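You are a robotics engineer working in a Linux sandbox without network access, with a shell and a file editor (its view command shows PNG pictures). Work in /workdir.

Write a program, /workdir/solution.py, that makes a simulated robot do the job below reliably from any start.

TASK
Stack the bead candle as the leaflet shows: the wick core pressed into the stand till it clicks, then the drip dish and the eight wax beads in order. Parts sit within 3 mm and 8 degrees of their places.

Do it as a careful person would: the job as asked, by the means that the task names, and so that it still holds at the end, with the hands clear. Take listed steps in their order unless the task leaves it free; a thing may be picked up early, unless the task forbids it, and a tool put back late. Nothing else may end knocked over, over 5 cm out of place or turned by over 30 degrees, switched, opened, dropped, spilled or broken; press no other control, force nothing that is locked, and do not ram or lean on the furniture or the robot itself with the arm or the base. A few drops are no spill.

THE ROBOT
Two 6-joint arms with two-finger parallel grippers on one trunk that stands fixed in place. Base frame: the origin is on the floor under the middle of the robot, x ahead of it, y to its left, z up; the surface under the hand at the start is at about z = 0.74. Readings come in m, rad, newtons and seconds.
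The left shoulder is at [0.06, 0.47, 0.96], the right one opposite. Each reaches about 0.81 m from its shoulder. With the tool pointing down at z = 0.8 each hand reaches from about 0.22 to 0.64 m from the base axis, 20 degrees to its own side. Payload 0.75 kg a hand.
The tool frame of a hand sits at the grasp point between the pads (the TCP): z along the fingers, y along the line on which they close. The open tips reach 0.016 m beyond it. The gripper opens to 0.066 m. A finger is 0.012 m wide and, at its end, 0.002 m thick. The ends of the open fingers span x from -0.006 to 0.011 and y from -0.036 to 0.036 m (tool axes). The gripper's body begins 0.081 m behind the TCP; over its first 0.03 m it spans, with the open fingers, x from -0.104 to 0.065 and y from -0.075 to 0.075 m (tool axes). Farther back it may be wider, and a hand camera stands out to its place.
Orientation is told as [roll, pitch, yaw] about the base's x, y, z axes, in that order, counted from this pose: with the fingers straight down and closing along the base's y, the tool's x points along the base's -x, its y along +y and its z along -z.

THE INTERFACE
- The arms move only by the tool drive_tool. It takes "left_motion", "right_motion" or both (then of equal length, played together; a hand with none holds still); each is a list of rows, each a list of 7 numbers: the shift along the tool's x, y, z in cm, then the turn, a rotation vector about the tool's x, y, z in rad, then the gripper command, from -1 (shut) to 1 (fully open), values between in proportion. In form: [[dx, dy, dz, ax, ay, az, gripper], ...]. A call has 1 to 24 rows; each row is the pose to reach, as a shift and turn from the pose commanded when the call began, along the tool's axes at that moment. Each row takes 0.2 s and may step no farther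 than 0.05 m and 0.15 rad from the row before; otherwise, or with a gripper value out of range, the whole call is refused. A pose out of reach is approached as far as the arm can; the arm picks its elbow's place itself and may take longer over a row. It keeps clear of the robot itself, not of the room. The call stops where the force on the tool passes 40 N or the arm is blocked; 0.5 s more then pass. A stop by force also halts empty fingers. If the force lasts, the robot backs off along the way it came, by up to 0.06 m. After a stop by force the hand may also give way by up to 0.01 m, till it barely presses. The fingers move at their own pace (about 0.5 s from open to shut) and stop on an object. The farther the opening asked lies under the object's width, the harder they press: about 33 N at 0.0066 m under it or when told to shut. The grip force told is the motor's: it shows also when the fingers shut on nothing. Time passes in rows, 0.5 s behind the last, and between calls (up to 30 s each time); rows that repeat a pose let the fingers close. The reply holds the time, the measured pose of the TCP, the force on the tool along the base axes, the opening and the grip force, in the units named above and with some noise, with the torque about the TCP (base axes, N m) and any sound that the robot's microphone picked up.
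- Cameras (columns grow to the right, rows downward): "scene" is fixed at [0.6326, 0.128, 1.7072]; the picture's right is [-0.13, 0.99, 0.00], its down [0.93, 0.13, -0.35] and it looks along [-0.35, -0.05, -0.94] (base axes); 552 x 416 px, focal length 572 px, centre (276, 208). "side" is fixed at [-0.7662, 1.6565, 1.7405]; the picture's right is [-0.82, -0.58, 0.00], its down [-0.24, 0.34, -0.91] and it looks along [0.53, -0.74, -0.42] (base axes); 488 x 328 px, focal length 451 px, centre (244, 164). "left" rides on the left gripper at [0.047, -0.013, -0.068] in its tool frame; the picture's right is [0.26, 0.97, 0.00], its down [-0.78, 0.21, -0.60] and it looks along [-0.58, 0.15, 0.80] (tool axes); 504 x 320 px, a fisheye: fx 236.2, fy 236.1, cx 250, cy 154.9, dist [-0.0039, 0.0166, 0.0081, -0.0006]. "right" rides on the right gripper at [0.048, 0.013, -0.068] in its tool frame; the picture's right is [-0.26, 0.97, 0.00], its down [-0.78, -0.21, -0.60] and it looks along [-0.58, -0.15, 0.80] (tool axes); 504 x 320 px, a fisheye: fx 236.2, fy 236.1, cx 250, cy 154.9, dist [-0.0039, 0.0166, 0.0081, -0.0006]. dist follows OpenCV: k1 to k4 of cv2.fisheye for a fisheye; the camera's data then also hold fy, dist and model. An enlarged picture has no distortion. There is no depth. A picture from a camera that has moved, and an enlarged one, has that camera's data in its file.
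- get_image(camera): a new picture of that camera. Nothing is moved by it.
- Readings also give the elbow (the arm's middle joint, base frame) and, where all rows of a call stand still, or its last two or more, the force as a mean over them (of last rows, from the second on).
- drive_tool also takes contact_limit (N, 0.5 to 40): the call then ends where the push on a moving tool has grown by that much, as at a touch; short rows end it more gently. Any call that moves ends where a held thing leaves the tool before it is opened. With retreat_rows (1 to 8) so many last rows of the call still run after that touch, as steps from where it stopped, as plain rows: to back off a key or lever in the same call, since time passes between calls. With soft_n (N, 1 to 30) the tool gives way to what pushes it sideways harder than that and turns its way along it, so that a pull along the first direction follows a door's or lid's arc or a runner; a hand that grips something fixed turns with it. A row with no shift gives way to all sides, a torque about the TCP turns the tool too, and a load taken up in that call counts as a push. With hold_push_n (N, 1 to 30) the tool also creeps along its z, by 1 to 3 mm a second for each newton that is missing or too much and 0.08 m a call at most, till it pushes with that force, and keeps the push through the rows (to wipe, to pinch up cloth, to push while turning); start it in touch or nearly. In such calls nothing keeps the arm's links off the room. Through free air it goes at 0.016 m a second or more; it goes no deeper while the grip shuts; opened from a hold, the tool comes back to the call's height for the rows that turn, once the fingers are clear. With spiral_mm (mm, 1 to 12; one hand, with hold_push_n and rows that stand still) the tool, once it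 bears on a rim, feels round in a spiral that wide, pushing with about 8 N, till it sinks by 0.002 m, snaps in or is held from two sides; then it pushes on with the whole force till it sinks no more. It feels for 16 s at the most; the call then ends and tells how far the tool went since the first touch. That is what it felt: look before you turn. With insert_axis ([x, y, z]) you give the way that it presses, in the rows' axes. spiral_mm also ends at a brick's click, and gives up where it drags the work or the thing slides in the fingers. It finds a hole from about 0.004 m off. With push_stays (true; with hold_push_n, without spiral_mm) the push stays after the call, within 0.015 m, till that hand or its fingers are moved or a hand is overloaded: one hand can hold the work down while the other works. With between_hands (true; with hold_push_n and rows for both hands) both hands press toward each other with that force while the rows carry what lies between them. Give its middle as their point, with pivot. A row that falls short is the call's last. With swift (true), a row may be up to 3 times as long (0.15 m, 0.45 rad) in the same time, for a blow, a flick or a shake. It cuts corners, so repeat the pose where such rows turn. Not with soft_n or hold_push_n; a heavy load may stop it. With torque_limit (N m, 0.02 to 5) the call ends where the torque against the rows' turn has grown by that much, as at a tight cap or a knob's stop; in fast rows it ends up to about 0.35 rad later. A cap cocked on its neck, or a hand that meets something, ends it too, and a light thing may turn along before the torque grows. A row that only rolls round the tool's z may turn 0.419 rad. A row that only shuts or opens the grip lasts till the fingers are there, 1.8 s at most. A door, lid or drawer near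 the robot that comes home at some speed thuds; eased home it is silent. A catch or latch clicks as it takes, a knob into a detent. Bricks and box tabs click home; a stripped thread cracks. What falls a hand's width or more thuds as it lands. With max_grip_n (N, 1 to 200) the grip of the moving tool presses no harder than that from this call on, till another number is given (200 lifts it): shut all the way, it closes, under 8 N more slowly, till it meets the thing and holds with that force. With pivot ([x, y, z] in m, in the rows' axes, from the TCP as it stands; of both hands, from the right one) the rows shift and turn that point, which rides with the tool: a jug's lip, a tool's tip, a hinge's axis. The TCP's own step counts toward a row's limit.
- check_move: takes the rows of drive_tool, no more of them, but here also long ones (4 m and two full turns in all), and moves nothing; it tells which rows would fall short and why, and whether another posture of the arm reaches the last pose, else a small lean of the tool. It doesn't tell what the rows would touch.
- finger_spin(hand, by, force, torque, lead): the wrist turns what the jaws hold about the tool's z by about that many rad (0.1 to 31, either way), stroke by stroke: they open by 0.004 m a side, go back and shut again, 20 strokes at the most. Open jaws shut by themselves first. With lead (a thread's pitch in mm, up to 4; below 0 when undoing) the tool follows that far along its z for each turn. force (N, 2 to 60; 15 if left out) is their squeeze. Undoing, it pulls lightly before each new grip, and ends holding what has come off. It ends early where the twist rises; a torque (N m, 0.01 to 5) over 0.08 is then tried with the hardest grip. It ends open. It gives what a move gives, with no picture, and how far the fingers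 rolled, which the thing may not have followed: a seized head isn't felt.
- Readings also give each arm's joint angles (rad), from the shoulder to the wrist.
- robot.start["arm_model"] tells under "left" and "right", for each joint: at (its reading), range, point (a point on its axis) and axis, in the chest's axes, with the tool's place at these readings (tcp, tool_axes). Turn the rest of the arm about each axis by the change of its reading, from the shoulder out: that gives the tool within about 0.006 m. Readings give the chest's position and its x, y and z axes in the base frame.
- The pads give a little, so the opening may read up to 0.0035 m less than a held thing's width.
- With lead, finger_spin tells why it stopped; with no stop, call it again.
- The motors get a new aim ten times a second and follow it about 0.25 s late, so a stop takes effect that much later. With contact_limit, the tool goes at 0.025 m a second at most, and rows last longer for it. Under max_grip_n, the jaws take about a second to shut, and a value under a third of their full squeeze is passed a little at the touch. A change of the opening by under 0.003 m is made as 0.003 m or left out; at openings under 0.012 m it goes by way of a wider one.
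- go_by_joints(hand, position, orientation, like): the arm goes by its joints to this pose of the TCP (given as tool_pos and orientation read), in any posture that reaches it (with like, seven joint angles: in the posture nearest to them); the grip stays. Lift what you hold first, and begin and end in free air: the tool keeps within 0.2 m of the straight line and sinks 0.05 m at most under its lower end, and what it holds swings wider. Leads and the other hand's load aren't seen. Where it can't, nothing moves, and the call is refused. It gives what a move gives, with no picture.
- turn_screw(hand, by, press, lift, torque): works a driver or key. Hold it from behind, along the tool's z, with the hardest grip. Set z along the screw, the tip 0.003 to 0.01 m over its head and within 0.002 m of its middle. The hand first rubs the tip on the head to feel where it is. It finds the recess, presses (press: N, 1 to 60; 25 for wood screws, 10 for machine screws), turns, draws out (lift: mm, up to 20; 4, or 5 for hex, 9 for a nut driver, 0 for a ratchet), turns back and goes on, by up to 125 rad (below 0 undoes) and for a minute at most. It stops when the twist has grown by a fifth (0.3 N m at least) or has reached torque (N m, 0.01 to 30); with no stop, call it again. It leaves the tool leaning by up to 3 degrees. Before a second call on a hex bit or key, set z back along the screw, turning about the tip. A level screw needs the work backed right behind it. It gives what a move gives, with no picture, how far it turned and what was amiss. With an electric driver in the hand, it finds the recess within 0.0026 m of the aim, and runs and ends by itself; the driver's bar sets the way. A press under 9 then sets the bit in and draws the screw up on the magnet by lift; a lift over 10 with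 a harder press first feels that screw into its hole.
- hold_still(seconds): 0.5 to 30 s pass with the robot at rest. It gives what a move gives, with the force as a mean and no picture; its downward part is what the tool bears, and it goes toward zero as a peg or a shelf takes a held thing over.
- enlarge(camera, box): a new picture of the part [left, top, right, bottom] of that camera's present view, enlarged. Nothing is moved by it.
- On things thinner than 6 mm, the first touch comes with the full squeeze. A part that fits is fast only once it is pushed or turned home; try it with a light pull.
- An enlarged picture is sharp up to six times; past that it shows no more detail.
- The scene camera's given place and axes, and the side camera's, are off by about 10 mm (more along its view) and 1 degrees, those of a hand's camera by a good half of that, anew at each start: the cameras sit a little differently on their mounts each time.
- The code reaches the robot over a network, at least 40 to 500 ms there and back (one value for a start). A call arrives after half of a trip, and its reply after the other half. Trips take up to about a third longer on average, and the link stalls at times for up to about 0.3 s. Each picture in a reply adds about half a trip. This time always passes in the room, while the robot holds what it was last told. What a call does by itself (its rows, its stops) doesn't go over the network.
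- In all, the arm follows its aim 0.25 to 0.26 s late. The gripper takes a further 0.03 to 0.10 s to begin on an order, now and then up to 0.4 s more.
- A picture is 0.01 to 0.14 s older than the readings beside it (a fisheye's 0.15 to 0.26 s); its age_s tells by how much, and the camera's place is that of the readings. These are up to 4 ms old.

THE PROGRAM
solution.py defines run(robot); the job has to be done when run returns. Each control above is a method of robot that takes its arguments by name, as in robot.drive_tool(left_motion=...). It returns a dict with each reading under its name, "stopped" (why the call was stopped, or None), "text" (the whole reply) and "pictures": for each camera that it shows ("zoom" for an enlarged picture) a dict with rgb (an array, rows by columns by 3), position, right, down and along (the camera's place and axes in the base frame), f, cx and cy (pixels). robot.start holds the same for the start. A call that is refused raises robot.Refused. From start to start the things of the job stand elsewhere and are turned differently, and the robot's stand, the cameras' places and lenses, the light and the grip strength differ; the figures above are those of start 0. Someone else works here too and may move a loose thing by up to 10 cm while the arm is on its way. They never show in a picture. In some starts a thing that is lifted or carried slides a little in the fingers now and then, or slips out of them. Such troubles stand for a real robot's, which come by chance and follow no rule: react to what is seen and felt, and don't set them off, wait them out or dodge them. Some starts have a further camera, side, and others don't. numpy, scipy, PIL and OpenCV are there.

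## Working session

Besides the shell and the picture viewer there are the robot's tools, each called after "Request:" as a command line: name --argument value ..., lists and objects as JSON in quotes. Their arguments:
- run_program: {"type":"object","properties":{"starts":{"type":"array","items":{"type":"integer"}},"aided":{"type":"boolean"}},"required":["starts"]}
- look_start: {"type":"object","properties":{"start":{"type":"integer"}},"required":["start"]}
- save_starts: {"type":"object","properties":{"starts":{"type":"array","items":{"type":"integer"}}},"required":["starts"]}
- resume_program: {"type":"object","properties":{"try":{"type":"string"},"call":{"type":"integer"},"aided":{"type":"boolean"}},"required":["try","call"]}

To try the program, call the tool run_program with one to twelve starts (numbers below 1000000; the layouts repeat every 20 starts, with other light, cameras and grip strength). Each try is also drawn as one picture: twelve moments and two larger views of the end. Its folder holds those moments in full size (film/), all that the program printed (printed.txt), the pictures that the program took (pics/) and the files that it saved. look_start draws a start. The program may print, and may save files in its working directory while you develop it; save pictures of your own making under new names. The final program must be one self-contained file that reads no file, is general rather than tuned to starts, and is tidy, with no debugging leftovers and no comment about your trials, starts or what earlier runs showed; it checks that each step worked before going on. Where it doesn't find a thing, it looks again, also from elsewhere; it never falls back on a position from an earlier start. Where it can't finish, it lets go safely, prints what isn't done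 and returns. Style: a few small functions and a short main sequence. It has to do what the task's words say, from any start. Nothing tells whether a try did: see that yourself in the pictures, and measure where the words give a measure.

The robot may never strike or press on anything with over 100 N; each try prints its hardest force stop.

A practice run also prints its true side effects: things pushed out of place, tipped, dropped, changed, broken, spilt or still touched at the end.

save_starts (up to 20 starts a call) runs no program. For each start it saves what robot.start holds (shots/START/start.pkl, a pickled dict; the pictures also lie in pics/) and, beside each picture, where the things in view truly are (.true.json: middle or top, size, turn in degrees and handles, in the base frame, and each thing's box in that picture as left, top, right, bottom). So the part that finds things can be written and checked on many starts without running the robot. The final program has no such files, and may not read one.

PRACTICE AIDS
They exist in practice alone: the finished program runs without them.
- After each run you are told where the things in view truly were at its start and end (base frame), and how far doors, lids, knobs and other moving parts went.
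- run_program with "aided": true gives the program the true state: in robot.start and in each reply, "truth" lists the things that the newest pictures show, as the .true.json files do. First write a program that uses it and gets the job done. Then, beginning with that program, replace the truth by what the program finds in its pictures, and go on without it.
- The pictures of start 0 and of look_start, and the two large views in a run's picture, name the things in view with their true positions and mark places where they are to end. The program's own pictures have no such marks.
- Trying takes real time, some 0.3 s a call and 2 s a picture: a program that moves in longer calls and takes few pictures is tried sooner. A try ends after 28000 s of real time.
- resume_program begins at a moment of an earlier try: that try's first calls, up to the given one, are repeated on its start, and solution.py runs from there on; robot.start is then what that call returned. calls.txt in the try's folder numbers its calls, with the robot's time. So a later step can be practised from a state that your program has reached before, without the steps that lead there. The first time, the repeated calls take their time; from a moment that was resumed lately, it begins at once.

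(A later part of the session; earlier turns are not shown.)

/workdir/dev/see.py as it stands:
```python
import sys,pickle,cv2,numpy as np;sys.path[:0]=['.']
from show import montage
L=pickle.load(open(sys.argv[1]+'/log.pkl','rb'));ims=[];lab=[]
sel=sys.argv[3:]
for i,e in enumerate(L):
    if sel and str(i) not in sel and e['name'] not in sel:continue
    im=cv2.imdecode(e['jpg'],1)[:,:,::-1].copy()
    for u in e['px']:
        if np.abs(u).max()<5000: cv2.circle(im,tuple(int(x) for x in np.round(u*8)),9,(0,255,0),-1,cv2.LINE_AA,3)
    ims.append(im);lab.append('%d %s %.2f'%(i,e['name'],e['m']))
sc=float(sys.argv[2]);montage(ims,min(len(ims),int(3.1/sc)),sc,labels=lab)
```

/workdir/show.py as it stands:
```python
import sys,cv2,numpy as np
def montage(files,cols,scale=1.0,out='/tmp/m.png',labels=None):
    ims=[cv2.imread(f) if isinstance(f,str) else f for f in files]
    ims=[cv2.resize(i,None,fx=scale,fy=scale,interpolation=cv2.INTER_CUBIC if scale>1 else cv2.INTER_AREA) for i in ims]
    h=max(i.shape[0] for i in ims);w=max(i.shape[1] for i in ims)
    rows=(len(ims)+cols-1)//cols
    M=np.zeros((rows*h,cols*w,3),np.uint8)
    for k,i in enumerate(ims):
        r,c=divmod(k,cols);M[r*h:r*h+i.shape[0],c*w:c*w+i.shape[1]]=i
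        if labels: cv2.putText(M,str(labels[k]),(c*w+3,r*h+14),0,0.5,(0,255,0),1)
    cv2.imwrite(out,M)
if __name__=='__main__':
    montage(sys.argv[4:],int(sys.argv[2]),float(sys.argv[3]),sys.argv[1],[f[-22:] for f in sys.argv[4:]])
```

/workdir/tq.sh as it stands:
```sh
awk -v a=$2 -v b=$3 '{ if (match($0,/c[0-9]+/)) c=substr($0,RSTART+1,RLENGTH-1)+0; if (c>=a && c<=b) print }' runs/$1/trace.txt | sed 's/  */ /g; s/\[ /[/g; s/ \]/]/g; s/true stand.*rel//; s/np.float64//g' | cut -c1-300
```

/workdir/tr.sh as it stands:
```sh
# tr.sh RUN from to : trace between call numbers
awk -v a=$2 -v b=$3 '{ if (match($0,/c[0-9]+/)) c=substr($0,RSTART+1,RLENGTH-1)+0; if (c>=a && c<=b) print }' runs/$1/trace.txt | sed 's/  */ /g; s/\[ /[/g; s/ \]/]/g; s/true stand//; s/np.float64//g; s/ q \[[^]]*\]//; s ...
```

Request:
run_program --starts '[17,62,66,72,73,75]' --aided true

```text
start 17: the program ran to its end; ended at 273 s after 328 calls; force stops 0; side effects: none; picture: runs/016_start17/film.png
truly, at the start (base frame, m): iron candle stand middle [0.422, 0.115, 0.757], turned 98.0 degrees; drip dish middle [0.307, -0.1, 0.754], turned 8.0 degrees; fluted wax bead middle [0.441, 0.242, 0.754], turned -172.0 degrees; flat wax bead middle [0.323, 0.254, 0.754], turned -112.0 degrees; round wax bead middle [0.38, -0.116, 0.76], turned -180.0 degrees; six-sided wax bead middle [0.294, 0.423, 0.755], turned -164.0 degrees; drum wax bead middle [0.44, -0.097, 0.756], turned 85.0 degrees; flower wax bead middle [0.367, 0.472, 0.754], turned 105.0 degrees; cone wax bead middle [0.446, -0.02, 0.758], turned 85.0 degrees; small wax bead middle [0.443, 0.406, 0.755], turned -38.0 degrees; wick core middle [0.431, -0.167, 0.825], turned 85.0 degrees; core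 board middle [0.392, -0.088, 0.755], turned -95.0 degrees; bead candle leaflet middle [0.617, 0.158, 0.873], turned -86.0 degrees; bead board middle [0.391, 0.363, 0.744], turned -86.0 degrees; folded teal t-shirt middle [0.629, -0.429, 0.769], turned -89.0 degrees; folded teal t-shirt middle [0.646, -0.424, 0.749], turned -91.0 degrees
truly, at the end (base frame, m): iron candle stand middle [0.422, 0.115, 0.757], turned 98.0 degrees; drip dish middle [0.299, -0.092, 0.754], turned 8.0 degrees; fluted wax bead middle [0.441, 0.242, 0.754], turned -172.0 degrees; flat wax bead middle [0.323, 0.254, 0.754], turned -112.0 degrees; round wax bead middle [0.371, -0.11, 0.76], turned 179.0 degrees; six-sided wax bead middle [0.294, 0.423, 0.755], turned -164.0 degrees; drum wax bead middle [0.431, -0.092, 0.756], turned 84.0 degrees; flower wax bead middle [0.367, 0.472, 0.754], turned 105.0 degrees; cone wax bead middle [0.439, -0.016, 0.758], turned 84.0 degrees; small wax bead middle [0.443, 0.406, 0.755], turned -38.0 degrees; wick core middle [0.477, -0.102, 0.759], turned 179.0 degrees; bead board middle [0.391, 0.363, 0.744], turned -86.0 degrees; teal t-shirt middle [0.573, 0.684, 0.79], its own corners (two of the hem, then the upper outer ends) [[0.672, 0.641, 0.746], [0.64, 0.66, 0.745], [0.67, 0.724, 0.775], [0.67, 0.709, 0.748]], the middle of its top edge [0.514, 0.706, 0.822], 12% lying open
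c65 Trouble: test drop
c109 Trouble: the fallen core is not where it was
c145 Trouble: the fallen core is not where it was
c181 Trouble: the fallen core is not where it was
c217 Trouble: the fallen core is not where it was
c253 Trouble: the fallen core is not where it was
c289 Trouble: the fallen core is not where it was
c325 Trouble: the fallen core is not where it was
c325 Not done: core, dish, fluted, flat, round, six-sided, drum, flower, cone, small
c328 end, 404 s

start 62: the program ran to its end; ended at 1440 s after 1223 calls; force stops 0; side effects: none; picture: runs/016_start62/film.png
truly, at the start (base frame, m): iron candle stand middle [0.461, 0.034, 0.757], turned -5.0 degrees; drip dish middle [0.361, -0.094, 0.754], turned 179.0 degrees; fluted wax bead middle [0.495, 0.199, 0.757], turned -112.0 degrees; flat wax bead middle [0.461, 0.378, 0.754], turned 173.0 degrees; round wax bead middle [0.398, -0.299, 0.76], turned 89.0 degrees; six-sided wax bead middle [0.371, 0.344, 0.756], turned 20.0 degrees; drum wax bead middle [0.473, -0.193, 0.756], turned -134.0 degrees; flower wax bead middle [0.384, 0.238, 0.754], turned -28.0 degrees; cone wax bead middle [0.491, -0.122, 0.758], turned 89.0 degrees; small wax bead middle [0.415, 0.134, 0.752], turned -104.0 degrees; wick core middle [0.487, -0.269, 0.825], turned 89.0 degrees; core board middle [0.443, -0.193, 0.755], turned -91.0 degrees; bead board middle [0.452, 0.261, 0.744], turned -82.0 degrees; folded teal t-shirt middle [0.679, -0.529, 0.769], turned -89.0 degrees; folded teal t-shirt middle [0.696, -0.524, 0.749], turned -91.0 degrees
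truly, at the end (base frame, m): iron candle stand middle [0.461, 0.034, 0.757], turned -5.0 degrees; drip dish middle [0.46, 0.034, 0.779], turned 154.0 degrees; fluted wax bead middle [0.46, 0.034, 0.785], turned -131.0 degrees; flat wax bead middle [0.46, 0.034, 0.798], turned 139.0 degrees; round wax bead middle [0.461, 0.035, 0.814], turned 156.0 degrees; six-sided wax bead middle [0.461, 0.035, 0.832], turned -17.0 degrees; drum wax bead middle [0.461, 0.035, 0.846], turned -112.0 degrees; flower wax bead middle [0.461, 0.035, 0.858], turned -1.0 degrees; cone wax bead middle [0.461, 0.035, 0.872], turned -146.0 degrees; small wax bead middle [0.461, 0.034, 0.887], turned -29.0 degrees; wick core middle [0.461, 0.034, 0.832], turned 126.0 degrees; bead board middle [0.453, 0.265, 0.744], turned -84.0 degrees; core board middle [0.443, -0.193, 0.755], turned -91.0 degrees; teal t-shirt middle [0.623, 0.584, 0.79], its own corners (two of the hem, then the upper outer ends) [[0.723, 0.541, 0.746], [0.69, 0.559, 0.745], [0.72, 0.624, 0.775], [0.72, 0.609, 0.748]], the middle of its top edge [0.565, 0.606, 0.822], 12% lying open
c65 Trouble: test drop
c173 Trouble: test drop
c265 Trouble: the left hand lost sight of the fluted
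c299 Trouble: test drop
c399 Trouble: test drop
c502 Trouble: test drop
c607 Trouble: test drop
c707 Trouble: test drop
c820 Trouble: test drop
c920 Trouble: test drop
c1113 Trouble: test drop
c1223 end, 2043 s

start 66: the program ran to its end; ended at 1159 s after 1007 calls; force stops 0; side effects: none; picture: runs/016_start66/film.png
truly, at the start (base frame, m): iron candle stand middle [0.479, 0.052, 0.757], turned -78.0 degrees; drip dish middle [0.479, -0.159, 0.754], turned 90.0 degrees; fluted wax bead middle [0.555, 0.231, 0.757], turned 96.0 degrees; flat wax bead middle [0.558, 0.376, 0.752], turned 106.0 degrees; round wax bead middle [0.431, -0.302, 0.76], turned -171.0 degrees; six-sided wax bead middle [0.423, 0.268, 0.756], turned 176.0 degrees; drum wax bead middle [0.396, -0.078, 0.756], turned 95.0 degrees; flower wax bead middle [0.4, 0.185, 0.752], turned -3.0 degrees; cone wax bead middle [0.47, -0.077, 0.758], turned 18.0 degrees; small wax bead middle [0.462, 0.161, 0.755], turned -178.0 degrees; wick core middle [0.503, -0.259, 0.825], turned 95.0 degrees; core board middle [0.452, -0.188, 0.755], turned -85.0 degrees; bead board middle [0.495, 0.255, 0.744], turned -90.0 degrees
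truly, at the end (base frame, m): iron candle stand middle [0.479, 0.052, 0.757], turned -78.0 degrees; drip dish middle [0.479, 0.052, 0.779], turned -166.0 degrees; fluted wax bead middle [0.478, 0.051, 0.785], turned 79.0 degrees; flat wax bead middle [0.479, 0.051, 0.798], turned -33.0 degrees; round wax bead middle [0.479, 0.051, 0.814], turned -146.0 degrees; six-sided wax bead middle [0.479, 0.052, 0.832], turned 163.0 degrees; drum wax bead middle [0.479, 0.052, 0.846], turned 86.0 degrees; flower wax bead middle [0.479, 0.052, 0.858], turned -9.0 degrees; cone wax bead middle [0.481, -0.05, 0.749], turned -14.0 degrees; small wax bead middle [0.46, 0.16, 0.755], turned -176.0 degrees; wick core middle [0.479, 0.052, 0.832], turned -80.0 degrees; bead board middle [0.489, 0.255, 0.744], turned -88.0 degrees; core board middle [0.453, -0.188, 0.755], turned -85.0 degrees
c68 Trouble: test drop
c183 Trouble: test drop
c287 Trouble: test drop
c389 Trouble: test drop
c492 Trouble: test drop
c593 Trouble: test drop
c692 Trouble: test drop
c794 Trouble: test drop
c897 Trouble: test drop
c914 Trouble: the cone is not where it was
c929 Trouble: the cone is not where it was
c944 Trouble: the cone is not where it was
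c959 Trouble: the cone is not where it was
c974 Trouble: the cone is not where it was
c989 Trouble: the cone is not where it was
c1004 Trouble: the cone is not where it was
c1004 Not done: cone, small
c1007 end, 1735 s

start 72: the program ran to its end; ended at 750 s after 681 calls; force stops 0; side effects: none; picture: runs/016_start72/film.png
truly, at the start (base frame, m): iron candle stand middle [0.339, 0.006, 0.757], turned -16.0 degrees; drip dish middle [0.313, -0.166, 0.754], turned 107.0 degrees; fluted wax bead middle [0.405, 0.135, 0.757], turned 10.0 degrees; flat wax bead middle [0.426, 0.284, 0.754], turned 91.0 degrees; round wax bead middle [0.375, -0.294, 0.76], turned 114.0 degrees; six-sided wax bead middle [0.335, 0.275, 0.756], turned 68.0 degrees; drum wax bead middle [0.435, -0.245, 0.756], turned 90.0 degrees; flower wax bead middle [0.307, 0.155, 0.754], turned -130.0 degrees; cone wax bead middle [0.407, -0.108, 0.754], turned -120.0 degrees; small wax bead middle [0.43, 0.21, 0.755], turned 91.0 degrees; wick core middle [0.431, -0.315, 0.825], turned 90.0 degrees; core board middle [0.387, -0.239, 0.755], turned -90.0 degrees; bead board middle [0.382, 0.207, 0.744], turned -89.0 degrees; folded teal t-shirt middle [0.629, -0.579, 0.769], turned -89.0 degrees; folded teal t-shirt middle [0.646, -0.574, 0.749], turned -91.0 degrees; bead candle leaflet middle [0.635, 0.053, 0.873], turned -85.0 degrees
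truly, at the end (base frame, m): iron candle stand middle [0.339, 0.006, 0.757], turned -15.0 degrees; drip dish middle [0.338, 0.006, 0.779], turned 110.0 degrees; fluted wax bead middle [0.338, 0.006, 0.785], turned -6.0 degrees; flat wax bead middle [0.339, 0.005, 0.798], turned 35.0 degrees; round wax bead middle [0.376, -0.294, 0.76], turned 114.0 degrees; six-sided wax bead middle [0.335, 0.275, 0.756], turned 68.0 degrees; drum wax bead middle [0.436, -0.244, 0.756], turned 90.0 degrees; flower wax bead middle [0.307, 0.154, 0.754], turned -130.0 degrees; cone wax bead middle [0.407, -0.108, 0.754], turned -119.0 degrees; small wax bead middle [0.43, 0.209, 0.755], turned 91.0 degrees; wick core middle [0.339, 0.006, 0.832], turned 104.0 degrees; core board middle [0.388, -0.239, 0.755], turned -90.0 degrees; teal t-shirt middle [0.573, 0.534, 0.79], its own corners (two of the hem, then the upper outer ends) [[0.673, 0.491, 0.746], [0.64, 0.509, 0.745], [0.67, 0.574, 0.775], [0.67, 0.559, 0.748]], the middle of its top edge [0.515, 0.556, 0.822], 12% lying open; bead board middle [0.382, 0.207, 0.744], turned -89.0 degrees; washing basket middle [0.57, 0.54, 0.782], turned -90.0 degrees
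c62 Trouble: test drop
c208 Trouble: stopped in row 1 (right hand): the held thing left the tool; the commanded pose is now the measured one
c241 Trouble: test drop
c356 Trouble: test drop
c458 Trouble: test drop
c545 Trouble: the round is not where it was
c564 Trouble: the round is not where it was
c583 Trouble: the round is not where it was
c602 Trouble: the round is not where it was
c621 Trouble: the round is not where it was
c640 Trouble: the round is not where it was
c659 Trouble: the round is not where it was
c678 Trouble: the round is not where it was
c678 Not done: round, six-sided, drum, flower, cone, small
c681 end, 1100 s

start 73: the program ran to its end; ended at 476 s after 362 calls; force stops 0; side effects: none; picture: runs/016_start73/film.png
truly, at the start (base frame, m): iron candle stand middle [0.464, 0.066, 0.757], turned 84.0 degrees; drip dish middle [0.399, -0.148, 0.754], turned -145.0 degrees; fluted wax bead middle [0.481, 0.181, 0.755], turned 161.0 degrees; flat wax bead middle [0.511, 0.398, 0.754], turned 2.0 degrees; round wax bead middle [0.338, -0.279, 0.751], turned -70.0 degrees; six-sided wax bead middle [0.392, 0.33, 0.756], turned 100.0 degrees; drum wax bead middle [0.507, -0.095, 0.756], turned -35.0 degrees; flower wax bead middle [0.368, 0.247, 0.754], turned -73.0 degrees; cone wax bead middle [0.352, -0.017, 0.755], turned -18.0 degrees; small wax bead middle [0.412, 0.414, 0.755], turned 97.0 degrees; wick core middle [0.49, -0.21, 0.825], turned 90.0 degrees; core board middle [0.445, -0.135, 0.755], turned -90.0 degrees; bead board middle [0.445, 0.305, 0.744], turned -90.0 degrees
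truly, at the end (base frame, m): iron candle stand middle [0.463, 0.066, 0.757], turned 84.0 degrees; drip dish middle [0.463, 0.066, 0.779], turned -134.0 degrees; fluted wax bead middle [0.463, 0.066, 0.785], turned 146.0 degrees; flat wax bead middle [0.468, 0.331, 0.754], turned 1.0 degrees; round wax bead middle [0.338, -0.279, 0.751], turned -70.0 degrees; six-sided wax bead middle [0.392, 0.33, 0.756], turned 100.0 degrees; drum wax bead middle [0.507, -0.095, 0.756], turned -35.0 degrees; flower wax bead middle [0.368, 0.247, 0.754], turned -73.0 degrees; cone wax bead middle [0.352, -0.017, 0.755], turned -19.0 degrees; small wax bead middle [0.412, 0.414, 0.755], turned 97.0 degrees; wick core middle [0.463, 0.066, 0.832], turned -34.0 degrees; bead board middle [0.445, 0.305, 0.744], turned -90.0 degrees; teal t-shirt middle [0.623, 0.634, 0.79], its own corners (two of the hem, then the upper outer ends) [[0.723, 0.591, 0.746], [0.69, 0.609, 0.745], [0.72, 0.674, 0.775], [0.72, 0.659, 0.748]], the middle of its top edge [0.565, 0.656, 0.822], 12% lying open; washing basket middle [0.62, 0.64, 0.782], turned -90.0 degrees; bead candle leaflet middle [0.688, 0.106, 0.873], turned -80.0 degrees
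c63 Trouble: test drop
c171 Trouble: test drop
c275 Trouble: test drop
c360 Trouble: the left hand lost sight of the flat
c362 ", line 1134, in _sendlog
    old = s.command; _send(s, command, *a, **k)
                     ~~~~~^^^^^^^^^^^^^^^^^^^^^
  File "solution.py", line 576, in send
    self.accept(self.robot.drive_tool(**{f"{self.name}_motion": np.array(rows).tolist()}, **options))
                ~~~~~~~~~~~~~~~~~~~~~^^^^^^^^^^^^^^^^^^^^^^^^^^^^^^^^^^^^^^^^^^^^^^^^^^^^^^^^^^^^^^^
  File "solution.py", line 1173, in call
    r = getattr(s._r, n)(**kw); s._see(r)
           ~~~~~~~~~~~~^^
Refused: row 1 steps farther than a row can; nothing moved

c362 end, 644 s

start 75: the program ran to its end; ended at 943 s after 787 calls; force stops 1, the hardest at 43 N; side effects: none; picture: runs/016_start75/film.png
truly, at the start (base frame, m): iron candle stand middle [0.488, 0.094, 0.757], turned -114.0 degrees; drip dish middle [0.351, -0.033, 0.754], turned -88.0 degrees; fluted wax bead middle [0.458, 0.405, 0.757], turned 109.0 degrees; flat wax bead middle [0.542, 0.414, 0.752], turned 102.0 degrees; round wax bead middle [0.394, -0.29, 0.751], turned -42.0 degrees; six-sided wax bead middle [0.361, 0.335, 0.756], turned -26.0 degrees; drum wax bead middle [0.443, -0.148, 0.756], turned -164.0 degrees; flower wax bead middle [0.369, 0.186, 0.753], turned -131.0 degrees; cone wax bead middle [0.487, -0.07, 0.758], turned 77.0 degrees; small wax bead middle [0.477, 0.326, 0.755], turned -115.0 degrees; wick core middle [0.477, -0.202, 0.825], turned 88.0 degrees; bead board middle [0.445, 0.305, 0.744], turned -90.0 degrees; core board middle [0.434, -0.125, 0.755], turned -92.0 degrees; bead candle leaflet middle [0.692, 0.124, 0.873], turned -87.0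 degrees
truly, at the end (base frame, m): iron candle stand middle [0.488, 0.094, 0.757], turned -114.0 degrees; drip dish middle [0.352, -0.033, 0.754], turned -88.0 degrees; fluted wax bead middle [0.458, 0.405, 0.757], turned 109.0 degrees; flat wax bead middle [0.542, 0.414, 0.752], turned 102.0 degrees; round wax bead middle [0.394, -0.29, 0.751], turned -42.0 degrees; six-sided wax bead middle [0.361, 0.335, 0.756], turned -26.0 degrees; drum wax bead middle [0.445, -0.147, 0.756], turned -164.0 degrees; flower wax bead middle [0.369, 0.186, 0.753], turned -131.0 degrees; cone wax bead middle [0.488, -0.069, 0.758], turned 77.0 degrees; small wax bead middle [0.477, 0.326, 0.755], turned -115.0 degrees; wick core middle [0.451, -0.218, 0.832], turned 83.0 degrees; bead board middle [0.445, 0.305, 0.744], turned -90.0 degrees
c72 Trouble: test drop
c188 Trouble: the fallen core is not where it was
c287 Trouble: the fallen core is not where it was
c388 Trouble: the fallen core is not where it was
c487 Trouble: the fallen core is not where it was
c586 Trouble: the fallen core is not where it was
c685 Trouble: the fallen core is not where it was
c784 Trouble: the fallen core is not where it was
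c784 Not done: core, dish, fluted, flat, round, six-sided, drum, flower, cone, small
c787 end, 1234 s
```

```bash
cd /workdir && g(){ sh tr.sh 016_start$1 $2 $3 | grep -vE "^ c|best_grasp|shows_on|-> False|== (survey|stack|seat)" | cut -c1-150; echo; }; g 17 72 95 | grep -v "fit core"; g 66 904 914; g 72 530 545; sh tq.sh 016_start73 355 360 | cut -c1-190; echo; sh tr.sh 016_start75 70 95 | cut -c1-170
```

```text
 glide False off [7.5 11.7 63.1]
== let_go right c72 t108
 !c75 drive_tool ["right hand out of reach, approached as far as the arm can: row 2 (row 2: the arm can't take that pose from this posture; short by 0
 #15 c78 fit stand 0.84 at [408.3 121.4 718.7] d [-1.7 -4.5 -21.3] ax [1.6 5.] | err [-13.2 7.9 -21.4] tilt 0
== pick core fallen core c78 t116
 #20 c83 fit fallen core 0.75 at [417.2 -146.5 764.1] d [12.9 18.6 11.] ax [36. 44.6] | err [-12.1 14.6 4.1] tilt 104
 #21 c83 fit fallen core 0.75 at [417.2 -146.5 764.1] d [12.9 18.6 11.] ax [36. 44.6] | err [-12.1 14.6 4.1] tilt 104
 -> Grasp(cost=(21.161308825022495), lean=67, spin=(1.3962634015954636))
 -> Grasp(cost=(6.114588633549339), lean=90, spin=(0.2792526803190927))
== overlook fallen core right c83 t120
 #22 c86 fit fallen core 0.62 at [421. -149. 768.1] d [2.1 4.9 12.3] ax [37. 43.2] | err [-7. 10.4 0.2] tilt 104
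 #23 c86 fit fallen core 0.62 at [421. -149. 768.1] d [2.1 4.9 12.3] ax [37. 43.2] | err [-7. 10.4 0.2] tilt 104
 #24 c90 fit fallen core 0.51 at [399. -177. 763.2] d [13.2 19.7 18.7] ax [36.3 44.3] | err [-29.8 -16.3 5.7] tilt 104
 #25 c90 fit fallen core 0.54 at [494.9 -62.1 757.5] d [11.2 16.4 14.5] ax [-36.7 -44.] | err [-30.7 -18.4 1.5] tilt 104
 #26 c92 fit fallen core 0.62 at [420.9 -149.9 766.2] d [-24. -24.8 10.2] ax [37. 43.1] | err [-7. 9.2 -2.7] tilt 104
 #27 c92 fit fallen core 0.65 at [420.7 -149.4 769.4] d [-24.2 -24.6 11.7] ax [37.1 42.8] | err [-7.2 9.4 -1.2] tilt 104
 #28 c94 fit fallen core 0.19 at [465.8 -67.6 778.3] d [5.3 -5.4 32.6] ax [25.3 51.4] | err [22.3 102.6 19.6] tilt 104
 #29 c94 fit fallen core 0.20 at [467.8 -76.6 781.2] d [3.7 -12.8 34.1] ax [22.6 52.6] | err [20.8 95.2 21.1] tilt 104

 #205 c904 fit stand 0.70 at [483. 82. 731.4] d [3. -2. -8.6] ax [-0.1 -0.2] | err [4. 29.9 -8.6] tilt 0
== pick cone c904 t1531
 #206 c905 fit cone 0.50 at [485.2 -19.6 742.6] d [0. -0.1 -4.7] ax [-8.3 10.1] | err [2.9 32. 2.3] tilt 179
 #207 c905 fit cone 0.50 at [485.2 -19.6 742.6] d [0. -0.1 -4.6] ax [-8.3 10.1] | err [2.9 32. 2.3] tilt 179
 -> Grasp(cost=(2.8908617129434484), lean=30, spin=(1.117010721276371))
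 -> Grasp(cost=(2.201831389861652), lean=38, spin=(1.117010721276371))
== overlook cone right c905 t1533
 #208 c908 fit cone 0.27 at [467.2 -59. 758.3] d [-5.9 -7. 9.3] ax [-2.8 9.1] | err [-14.2 -7.6 18.2] tilt 179
 #209 c908 fit cone 0.36 at [480. -46.8 744.2] d [1.6 -1.8 -11.] ax [-39.3 -39.3] | err [-7.2 -3. -2.6] tilt 179
 #210 c912 fit cone 0.31 at [470.9 -56.3 742.6] d [-1.2 -2.1 -2.1] ax [-0.8 1.5] | err [-10.2 -6.1 2.6] tilt 179
 #211 c912 fit cone 0.34 at [471.6 -55.3 757.5] d [-6.4 -6. 7.8] ax [-41.2 -32.2] | err [-15.9 -10.4 12.1] tilt 179
 #212 c914 fit cone 0.15 at [684.7 180.9 733.7] d [31.9 32.3 -11.1] ax [-5.5 -3.8] | err [202.9 230.3 -6.4] tilt 179
 #213 c914 fit cone 0.46 at [620.4 118.7 746.] d [-25.6 -29.7 -1.4] ax [41.2 -3.] | err [145.9 168.3 3.2] tilt 179
>>> Trouble: the cone is not where it was

 #116 c531 fit stand 0.85 at [344.4 -18.1 743.5] d [0.4 -0.1 3.5] ax [2. -2.3] | err [5.9 -24.8 3.5] tilt 0
== pick round c531 t875
 #117 c532 fit round 0.79 at [385. -318.3 752.4] d [1. 1.9 5.4] ax [-0.1 1.1] | err [9. -24.1 3.4] tilt 0
 #118 c532 fit round 0.61 at [384.1 -322.2 752.1] d [1. 1.8 4.4] ax [4.4 20.7] | err [9. -24.2 2.4] tilt 0
 -> Grasp(cost=inf, lean=-20, spin=(-3.07177948351002))
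 -> Grasp(cost=(0.014115038911434254), lean=30, spin=(0.0))
== overlook round right c532 t877
 #119 c535 fit round 0.76 at [373.5 -303.9 747.8] d [-9.8 4.3 27.2] ax [0.9 0.] | err [-2.4 -9.9 -1.2] tilt 0
 #120 c535 fit round 0.31 at [387.6 -289.8 707.9] d [7.7 16.8 -13.3] ax [18. -8.] | err [15.1 2.7 -41.8] tilt 0
 #121 c539 fit round 0.75 at [373.3 -303.9 748.] d [-4.5 -1.9 27.7] ax [0.9 -0.] | err [-2.5 -9.9 -1.] tilt 0
 #122 c539 fit round 0.33 at [385.8 -291.6 722.] d [7.5 6.7 1.] ax [-1.4 -18.9] | err [9.5 -1.3 -27.6] tilt 0
 #123 c541 fit round 0.14 at [275. -309.9 738.] d [0.2 3.9 17.6] ax [-3.9 -1.] | err [-101.8 -16.1 -11.] tilt 0
 #124 c541 fit round 0.28 at [273.1 -319.8 743.1] d [9.3 -5.9 15.8] ax [53.3 -0.5] | err [-92.7 -25.9 -12.8] tilt 0
 #125 c543 fit round 0.21 at [454.2 416.8 727.1] d [8.1 12.6 6.6] ax [9.6 -0.9] | err [80.1 710.6 -22.] tilt 0
 #126 c543 fit round 0.41 at [463.4 435.9 727.6] d [4.8 34.9 -3.1] ax [-55.1 15.5] | err [76.8 732.9 -31.8] tilt 0
 #127 c545 fit round 0.33 at [442.9 261.6 763.3] d [7.9 -82. 42.7] ax [5.5 12.3] | err [67.9 558. 14.] tilt 0
 #128 c545 fit round 0.45 at [417.8 302.3 748.7] d [-9.5 -43.2 24.1] ax [45.3 2.7] | err [50.5 596.8 -4.6] tilt 0
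>>> Trouble: the round is not where it was

 c355 l [495.7 383.1 951.7] lag [-0.8 -1.7 -5.7 -6.4] att [30. 0. 2.9] q [-0.1 39.5 -2.9] F [-2.6 1.1 -0.1] w 65.9 
 c356 l [501.4 389.8 793.3] lag [1.1 -0.3 0. -2.9] att [30. 0. 2.9] q [1.3 9.3 -4.7] F [1.1 0.4 1.3] w 65.9 
 #82 c358 fit flat 0.16 at [509.1 389.2 738.8] d [3.5 0.9 -10.] ax [-2.4 2.8] | err [40.9 58.5 -10.2] tilt 0
 #83 c358 fit flat 0.23 at [500.5 377.8 782.6] d [-2. -10.8 32.9] ax [32.8 -0.4] | err [35.4 46.8 32.7] tilt 0
 #84 c360 fit flat 0.18 at [541. 355.2 766.5] d [35.4 -32.8 17.6] ax [-2.6 6.5] | err [72.8 24.8 17.4] tilt 0
 #85 c360 fit flat 0.35 at [528.5 361.8 759.6] d [26.3 -26.9 9.8] ax [35.5 -2.] | err [63.6 30.6 9.6] tilt 0
>>> Trouble: the left hand lost sight of the flat
== survey c360 t641

 #16 c71 fit CORE_FOOT 0.52 at [485.5 -209. 776.] d [-0.8 -0.9 -0.7] ax [-1.6 -0.5] | err [5.4 -8.7 -4.1] tilt 1
 held: tips ahead 2.7 up 34.3 lean 46.2 side 0.2
== insert_core right c71 t107
>>> Trouble: test drop
 c74 r [469.1 5.1 952.8] lag [0.1 4.6 -14.5 -6.5] F [0.3 0.5 -2.7] w 8.3  [488. 94.]/0 core rel [-31. -84. 926.]/2
 c75 r [489. -207.8 960.5] lag [1.6 3.4 -5.1 -2.3] F [2.8 1.6 -0.3] w 8.3  [488. 94.]/0 core rel [-8. -295. 933.]/1
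 c76 r [505.7 -195.8 870.6] lag [0.5 5.3 27.7 25.8] F [-1.2 0.6 26.9] w 8.5  [488. 94.]/0 core rel [3. -284. 846.]/8
 c77 r [486.3 -202.4 859.9] lag [4. 9.2 22.6 26.3] F [1. 0.6 28.1] w 8.6  [488. 94.]/0 core rel [-9. -292. 847.]/3
 c78 r [482.4 -208. 854.3] lag [5.5 9.1 24.8 23.7] F [-2.1 -0.7 29.4] w 8.8  [488. 94.]/0 core rel [-13. -297. 846.]/7
 c79 r [485.4 -207.6 853.2] lag [6.3 8.1 27.8 26.3] F [-3.6 -0.4 29.6] w 8.6  [488. 94.]/0 core rel [-11. -295. 846.]/5
 c80 r [485.9 -208.3 851.7] lag [7.3 6.7 30. 29.4] F [-4.7 -1.3 33.] w 8.8  [488. 94.]/0 core rel [-11. -296. 846.]/6
 c81 r [481.6 -210.8 838.8] lag [7.5 6.1 26.5 24.5] F [-7.5 -2.1 30.4] w 8.7  [488. 94.]/0 core rel [-16. -300. 845.]/10
 c82 r [484.1 -209.9 831.6] lag [7.3 6.3 26.9 22.2] F [-6.8 -1.4 30.5] w 8.6  [488. 94.]/0 core rel [-14. -299. 846.]/9
 c83 r [488.2 -207.4 828.9] lag [7.2 8. 28.7 24.3] F [-5.8 -1.7 32.8] w 8.6  [488. 94.]/0 core rel [-11. -296. 846.]/6
 c84 r [489.7 -207.2 827.4] lag [6. 9.8 30.1 28.5] F [-4.7 -1.6 33.2] w 8.5  [488. 94.]/0 core rel [-9. -296. 846.]/5
 c85 r [488.5 -207.5 824.1] lag [4.9 11.4 30.9 31.2] F [-3.1 0.4 32.1] w 8.6  [488. 94.]/0 core rel [-11. -297. 846.]/6
 c86 r [479.2 -212.5 806.3] lag [4.7 9.4 24.1 24.] F [-4. -1.6 28.2] w 8.5  [488. 94.]/0 core rel [-27. -307. 841.]/21
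 !c87 drive_tool ['stopped in row 4 (right hand): the force on the tool passed its limit at 43 N (the readings are from after the stop); the commanded pose is now the mea
== let_go right c87 t154
 c88 r [480.2 -213.2 800.3] lag [-0.4 0.4 0.5 -0.3] F [-1.8 -1.4 1.5] w 66.0 
 c89 r [453.5 -230.3 841.8] lag [0.7 2.9 -3.5 -1.5] F [2.1 0.3 -2.3] w 66.0 
== survey c89 t160
 c90 r [452.6 -235.4 987.3] lag [-0.3 1.2 -7.1 -3.8] F [1.1 0.7 -2.5] w 66.0 
 c91 r [262.4 -476.4 1022.9] lag [-0.4 -0.4 -0.4 3.2] F [1.6 0.9 1.4] w 66.0 
 #17 c94 fit stand 0.72 at [515.4 127.9 737.] d [3.4 -2.1 -3.] ax [-1.6 -0.9] | err [26.9 33.7 -3.] tilt 0
== seat_core core c94 t168
== pick core fallen core c94 t168
 #18 c95 fit core 0.17 at [524.4 170.6 719.1] d [26.4 -23.8 -27.9] ax [0.1 2.9] | err [73.5 392.4 -37.] tilt 27
```

```bash
cd /workdir && sh tr.sh 016_start72 196 325 | grep -E "fit|glide|held|Trouble|== (thread|let_go)" | cut -c1-140; for r in runs/016_*; do awk '/^>>> Trouble: (stopped|test)/{f=1} f&&/== pick/{g=1} g&&/fit/{printf "%s:%s ", $4,$NF;f=0;g=0}' $r/trace.txt; echo; done; grep -h "fit CORE_TIP" runs/01[46]*/trace.txt | sed 's/\[ */[/g; s/ *\]/]/g' | awk '{gsub(/[][]/,""); print int($9/4)*4}' | sort -n | uniq -c | tr '\n' ' '
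```

```text
 glide True off [1.2 -0.4 1.4]
 #43 c199 fit dish 0.58 at [318.5 -175.9 747.5] d [0.6 0.3 0.1] ax [0.3 0.3] | err [4.5 -9.8 -1.] tilt 0
 glide True off [1. 0.5 1.]
 #44 c204 fit dish 0.53 at [318.9 -175.9 747.2] d [0.4 -0. -0.3] ax [0.2 0.4] | err [4.9 -9.9 -1.3] tilt 0
 !c208 drive_tool ['stopped in row 1 (right hand): the held thing left the tool; the commanded pose is now the measured one']
>>> Trouble: stopped in row 1 (right hand): the held thing left the tool; the commanded pose is now the measured one
== let_go right c209 t310
 #45 c216 fit stand 0.83 at [344.9 -18. 743.6] d [-1.1 -0. 3.6] ax [1.9 -2.3] | err [6.5 -24.6 3.6] tilt 0
 #46 c217 fit dish 0.60 at [324.2 -188. 775.2] d [2.5 2. 28.2] ax [5.6 0.3] | err [9.8 -22. 26.6] tilt 0
 #47 c217 fit dish 0.56 at [322.9 -189.7 755.] d [1.1 0.6 8.] ax [5.4 4.2] | err [8.4 -23.3 6.5] tilt 0
 #48 c220 fit dish 0.65 at [314.8 -178.1 749.9] d [-9.4 -0.8 5.5] ax [0.3 0.1] | err [-0.1 -12.1 1.4] tilt 0
 #49 c220 fit dish 0.39 at [318.7 -173.8 744.6] d [-6.6 2. -0.3] ax [-19.5 -28.2] | err [1.8 -10.5 -5.] tilt 0
 #50 c224 fit dish 0.60 at [319.7 -175.8 746.6] d [4.8 2.4 -3.3] ax [0.1 0.3] | err [4.7 -9.7 -1.9] tilt 0
 glide True off [0.4 0.4 0.9]
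 #51 c229 fit dish 0.56 at [320.1 -175.8 746.5] d [0.5 -0. -0.1] ax [0.1 0.3] | err [5.1 -9.7 -2.] tilt 0
 glide True off [0. -0.1 0.5]
 #52 c234 fit dish 0.55 at [320.5 -175.4 746.4] d [0.4 0.4 -0.1] ax [0.1 0.4] | err [5.5 -9.4 -2.1] tilt 0
 glide True off [1.6 1.9 0.2]
 #53 c240 fit dish 0.50 at [324.3 -173.5 775.9] d [1.4 0.2 -0.8] ax [-1. 0.] | err [7.2 -8.5 -3.6] tilt 1
 held: tips ahead 0.7 up 5.3 lean 38.1 side 0.5
== thread dish right c240 t353
>>> Trouble: test drop
== let_go right c242 t358
 #54 c249 fit stand 0.83 at [344.9 -18. 743.6] d [-1.1 -0. 3.6] ax [1.9 -2.3] | err [6.5 -24.6 3.6] tilt 0
 #55 c250 fit dish 0.59 at [327.5 -187.5 774.2] d [3.8 2.5 27.2] ax [5. 0.5] | err [10. -22.5 25.7] tilt 0
 #56 c250 fit dish 0.56 at [326.2 -189.2 756.8] d [2.5 1.1 9.7] ax [5.7 7.4] | err [8.7 -23.5 8.2] tilt 0
 #57 c253 fit dish 0.65 at [318.4 -177.1 750.2] d [-9.2 -0.3 6.1] ax [0.3 0.] | err [0.5 -12.1 1.7] tilt 0
 #58 c253 fit dish 0.39 at [320.9 -174.9 748.8] d [-7.9 0.3 4.1] ax [-21.2 -28.] | err [0.9 -12.6 -0.9] tilt 0
 #59 c257 fit dish 0.64 at [322.1 -175.6 748.2] d [3.6 1.4 -2.] ax [0.5 0.4] | err [4.1 -10.6 -0.3] tilt 0
 glide True off [1.1 -0.3 -0.3]
 #60 c263 fit dish 0.61 at [322.2 -175.3 748.2] d [0.1 0.4 0.] ax [0.4 0.4] | err [4.2 -10.2 -0.3] tilt 0
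 glide True off [0.1 -0.6 -0.6]
 #61 c268 fit dish 0.57 at [322.7 -175.2 748.1] d [0.5 0.1 -0.1] ax [0.3 0.5] | err [4.8 -10.2 -0.4] tilt 0
 glide True off [0.8 -0.5 -0.5]
 #62 c275 fit dish 0.53 at [323.7 -175.7 777.8] d [0.2 0.4 0.4] ax [-0.5 -0.1] | err [4.7 -9.7 -0.7] tilt 1
 held: tips ahead -0.0 up 2.4 lean 21.6 side -0.0
== thread dish right c275 t409
 #63 c279 fit dish 0.55 at [347.7 -6.5 958.7] d [0.6 1.1 0.1] ax [0.5 1.4] | err [5.7 -11.4 0.2] tilt 1
 held: tips ahead -0.1 up 2.5 lean 21.6 side 0.0
 #64 c281 fit CORE_TIP 0.54 at [344.6 -5.6 755.7] d [-2.5 -0.4 5.1] ax [0. -0.] | err [5.6 -11.7 -0.3] tilt 0
 glide True off [-1.2 -0. -10.3]
 #65 c285 fit dish 0.53 at [343.5 -5.9 948.3] d [-0. -0.1 -0.] ax [0.2 0.1] | err [6.5 -10.8 -0.2] tilt 0
 held: tips ahead -0.2 up 2.5 lean 21.5 side 0.1
 #66 c287 fit CORE_TIP 0.35 at [344.7 -5.8 747.6] d [0. -0. -8.1] ax [0. 0.] | err [5.7 -11.8 -8.4] tilt 0
 #67 c289 fit CORE_TIP 0.39 at [343.5 -6.8 729.3] d [-1.2 -1.1 -26.3] ax [-0. -0.] | err [4.5 -12.8 -26.7] tilt 0
 glide True off [1.5 -0.3 0.1]
 glide False off [1.8 1.3 7.6]
== let_go right c316 t485
 #68 c320 fit dish 0.23 at [349.3 -2.7 758.3] d [5.7 4.1 11.] ax [-0.8 -0.1] | err [10.2 -8.7 -15.2] tilt 0
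 #69 c325 fit stand 0.83 at [344.4 -18.3 743.7] d [0.5 -0.3 3.7] ax [2. -2.3] | err [6. -23.9 3.6] tilt 0
core:104 
core:0 dish:19 fluted:0 flat:0 round:8 six-sided:0 drum:0 flower:26 cone:41 small:25 
core:90 dish:26 fluted:0 flat:23 round:0 six-sided:0 drum:180 flower:0 cone:179 
core:99 dish:0 dish:0 fluted:0 flat:0 
core:79 dish:0 fluted:0 
core:27 
      1 728       1 744      41 748     211 752       4 756 
```

```bash
cd /workdir && python3 dev/see.py runs/016_start72 0.7 64 66 67 68; cp /tmp/m.png /tmp/a.png; python3 dev/see.py runs/016_start66 0.7 206 208 209 213; python3 show.py /tmp/m.png 1 1 /tmp/a.png /tmp/m.png
```

```text
(no output)
```

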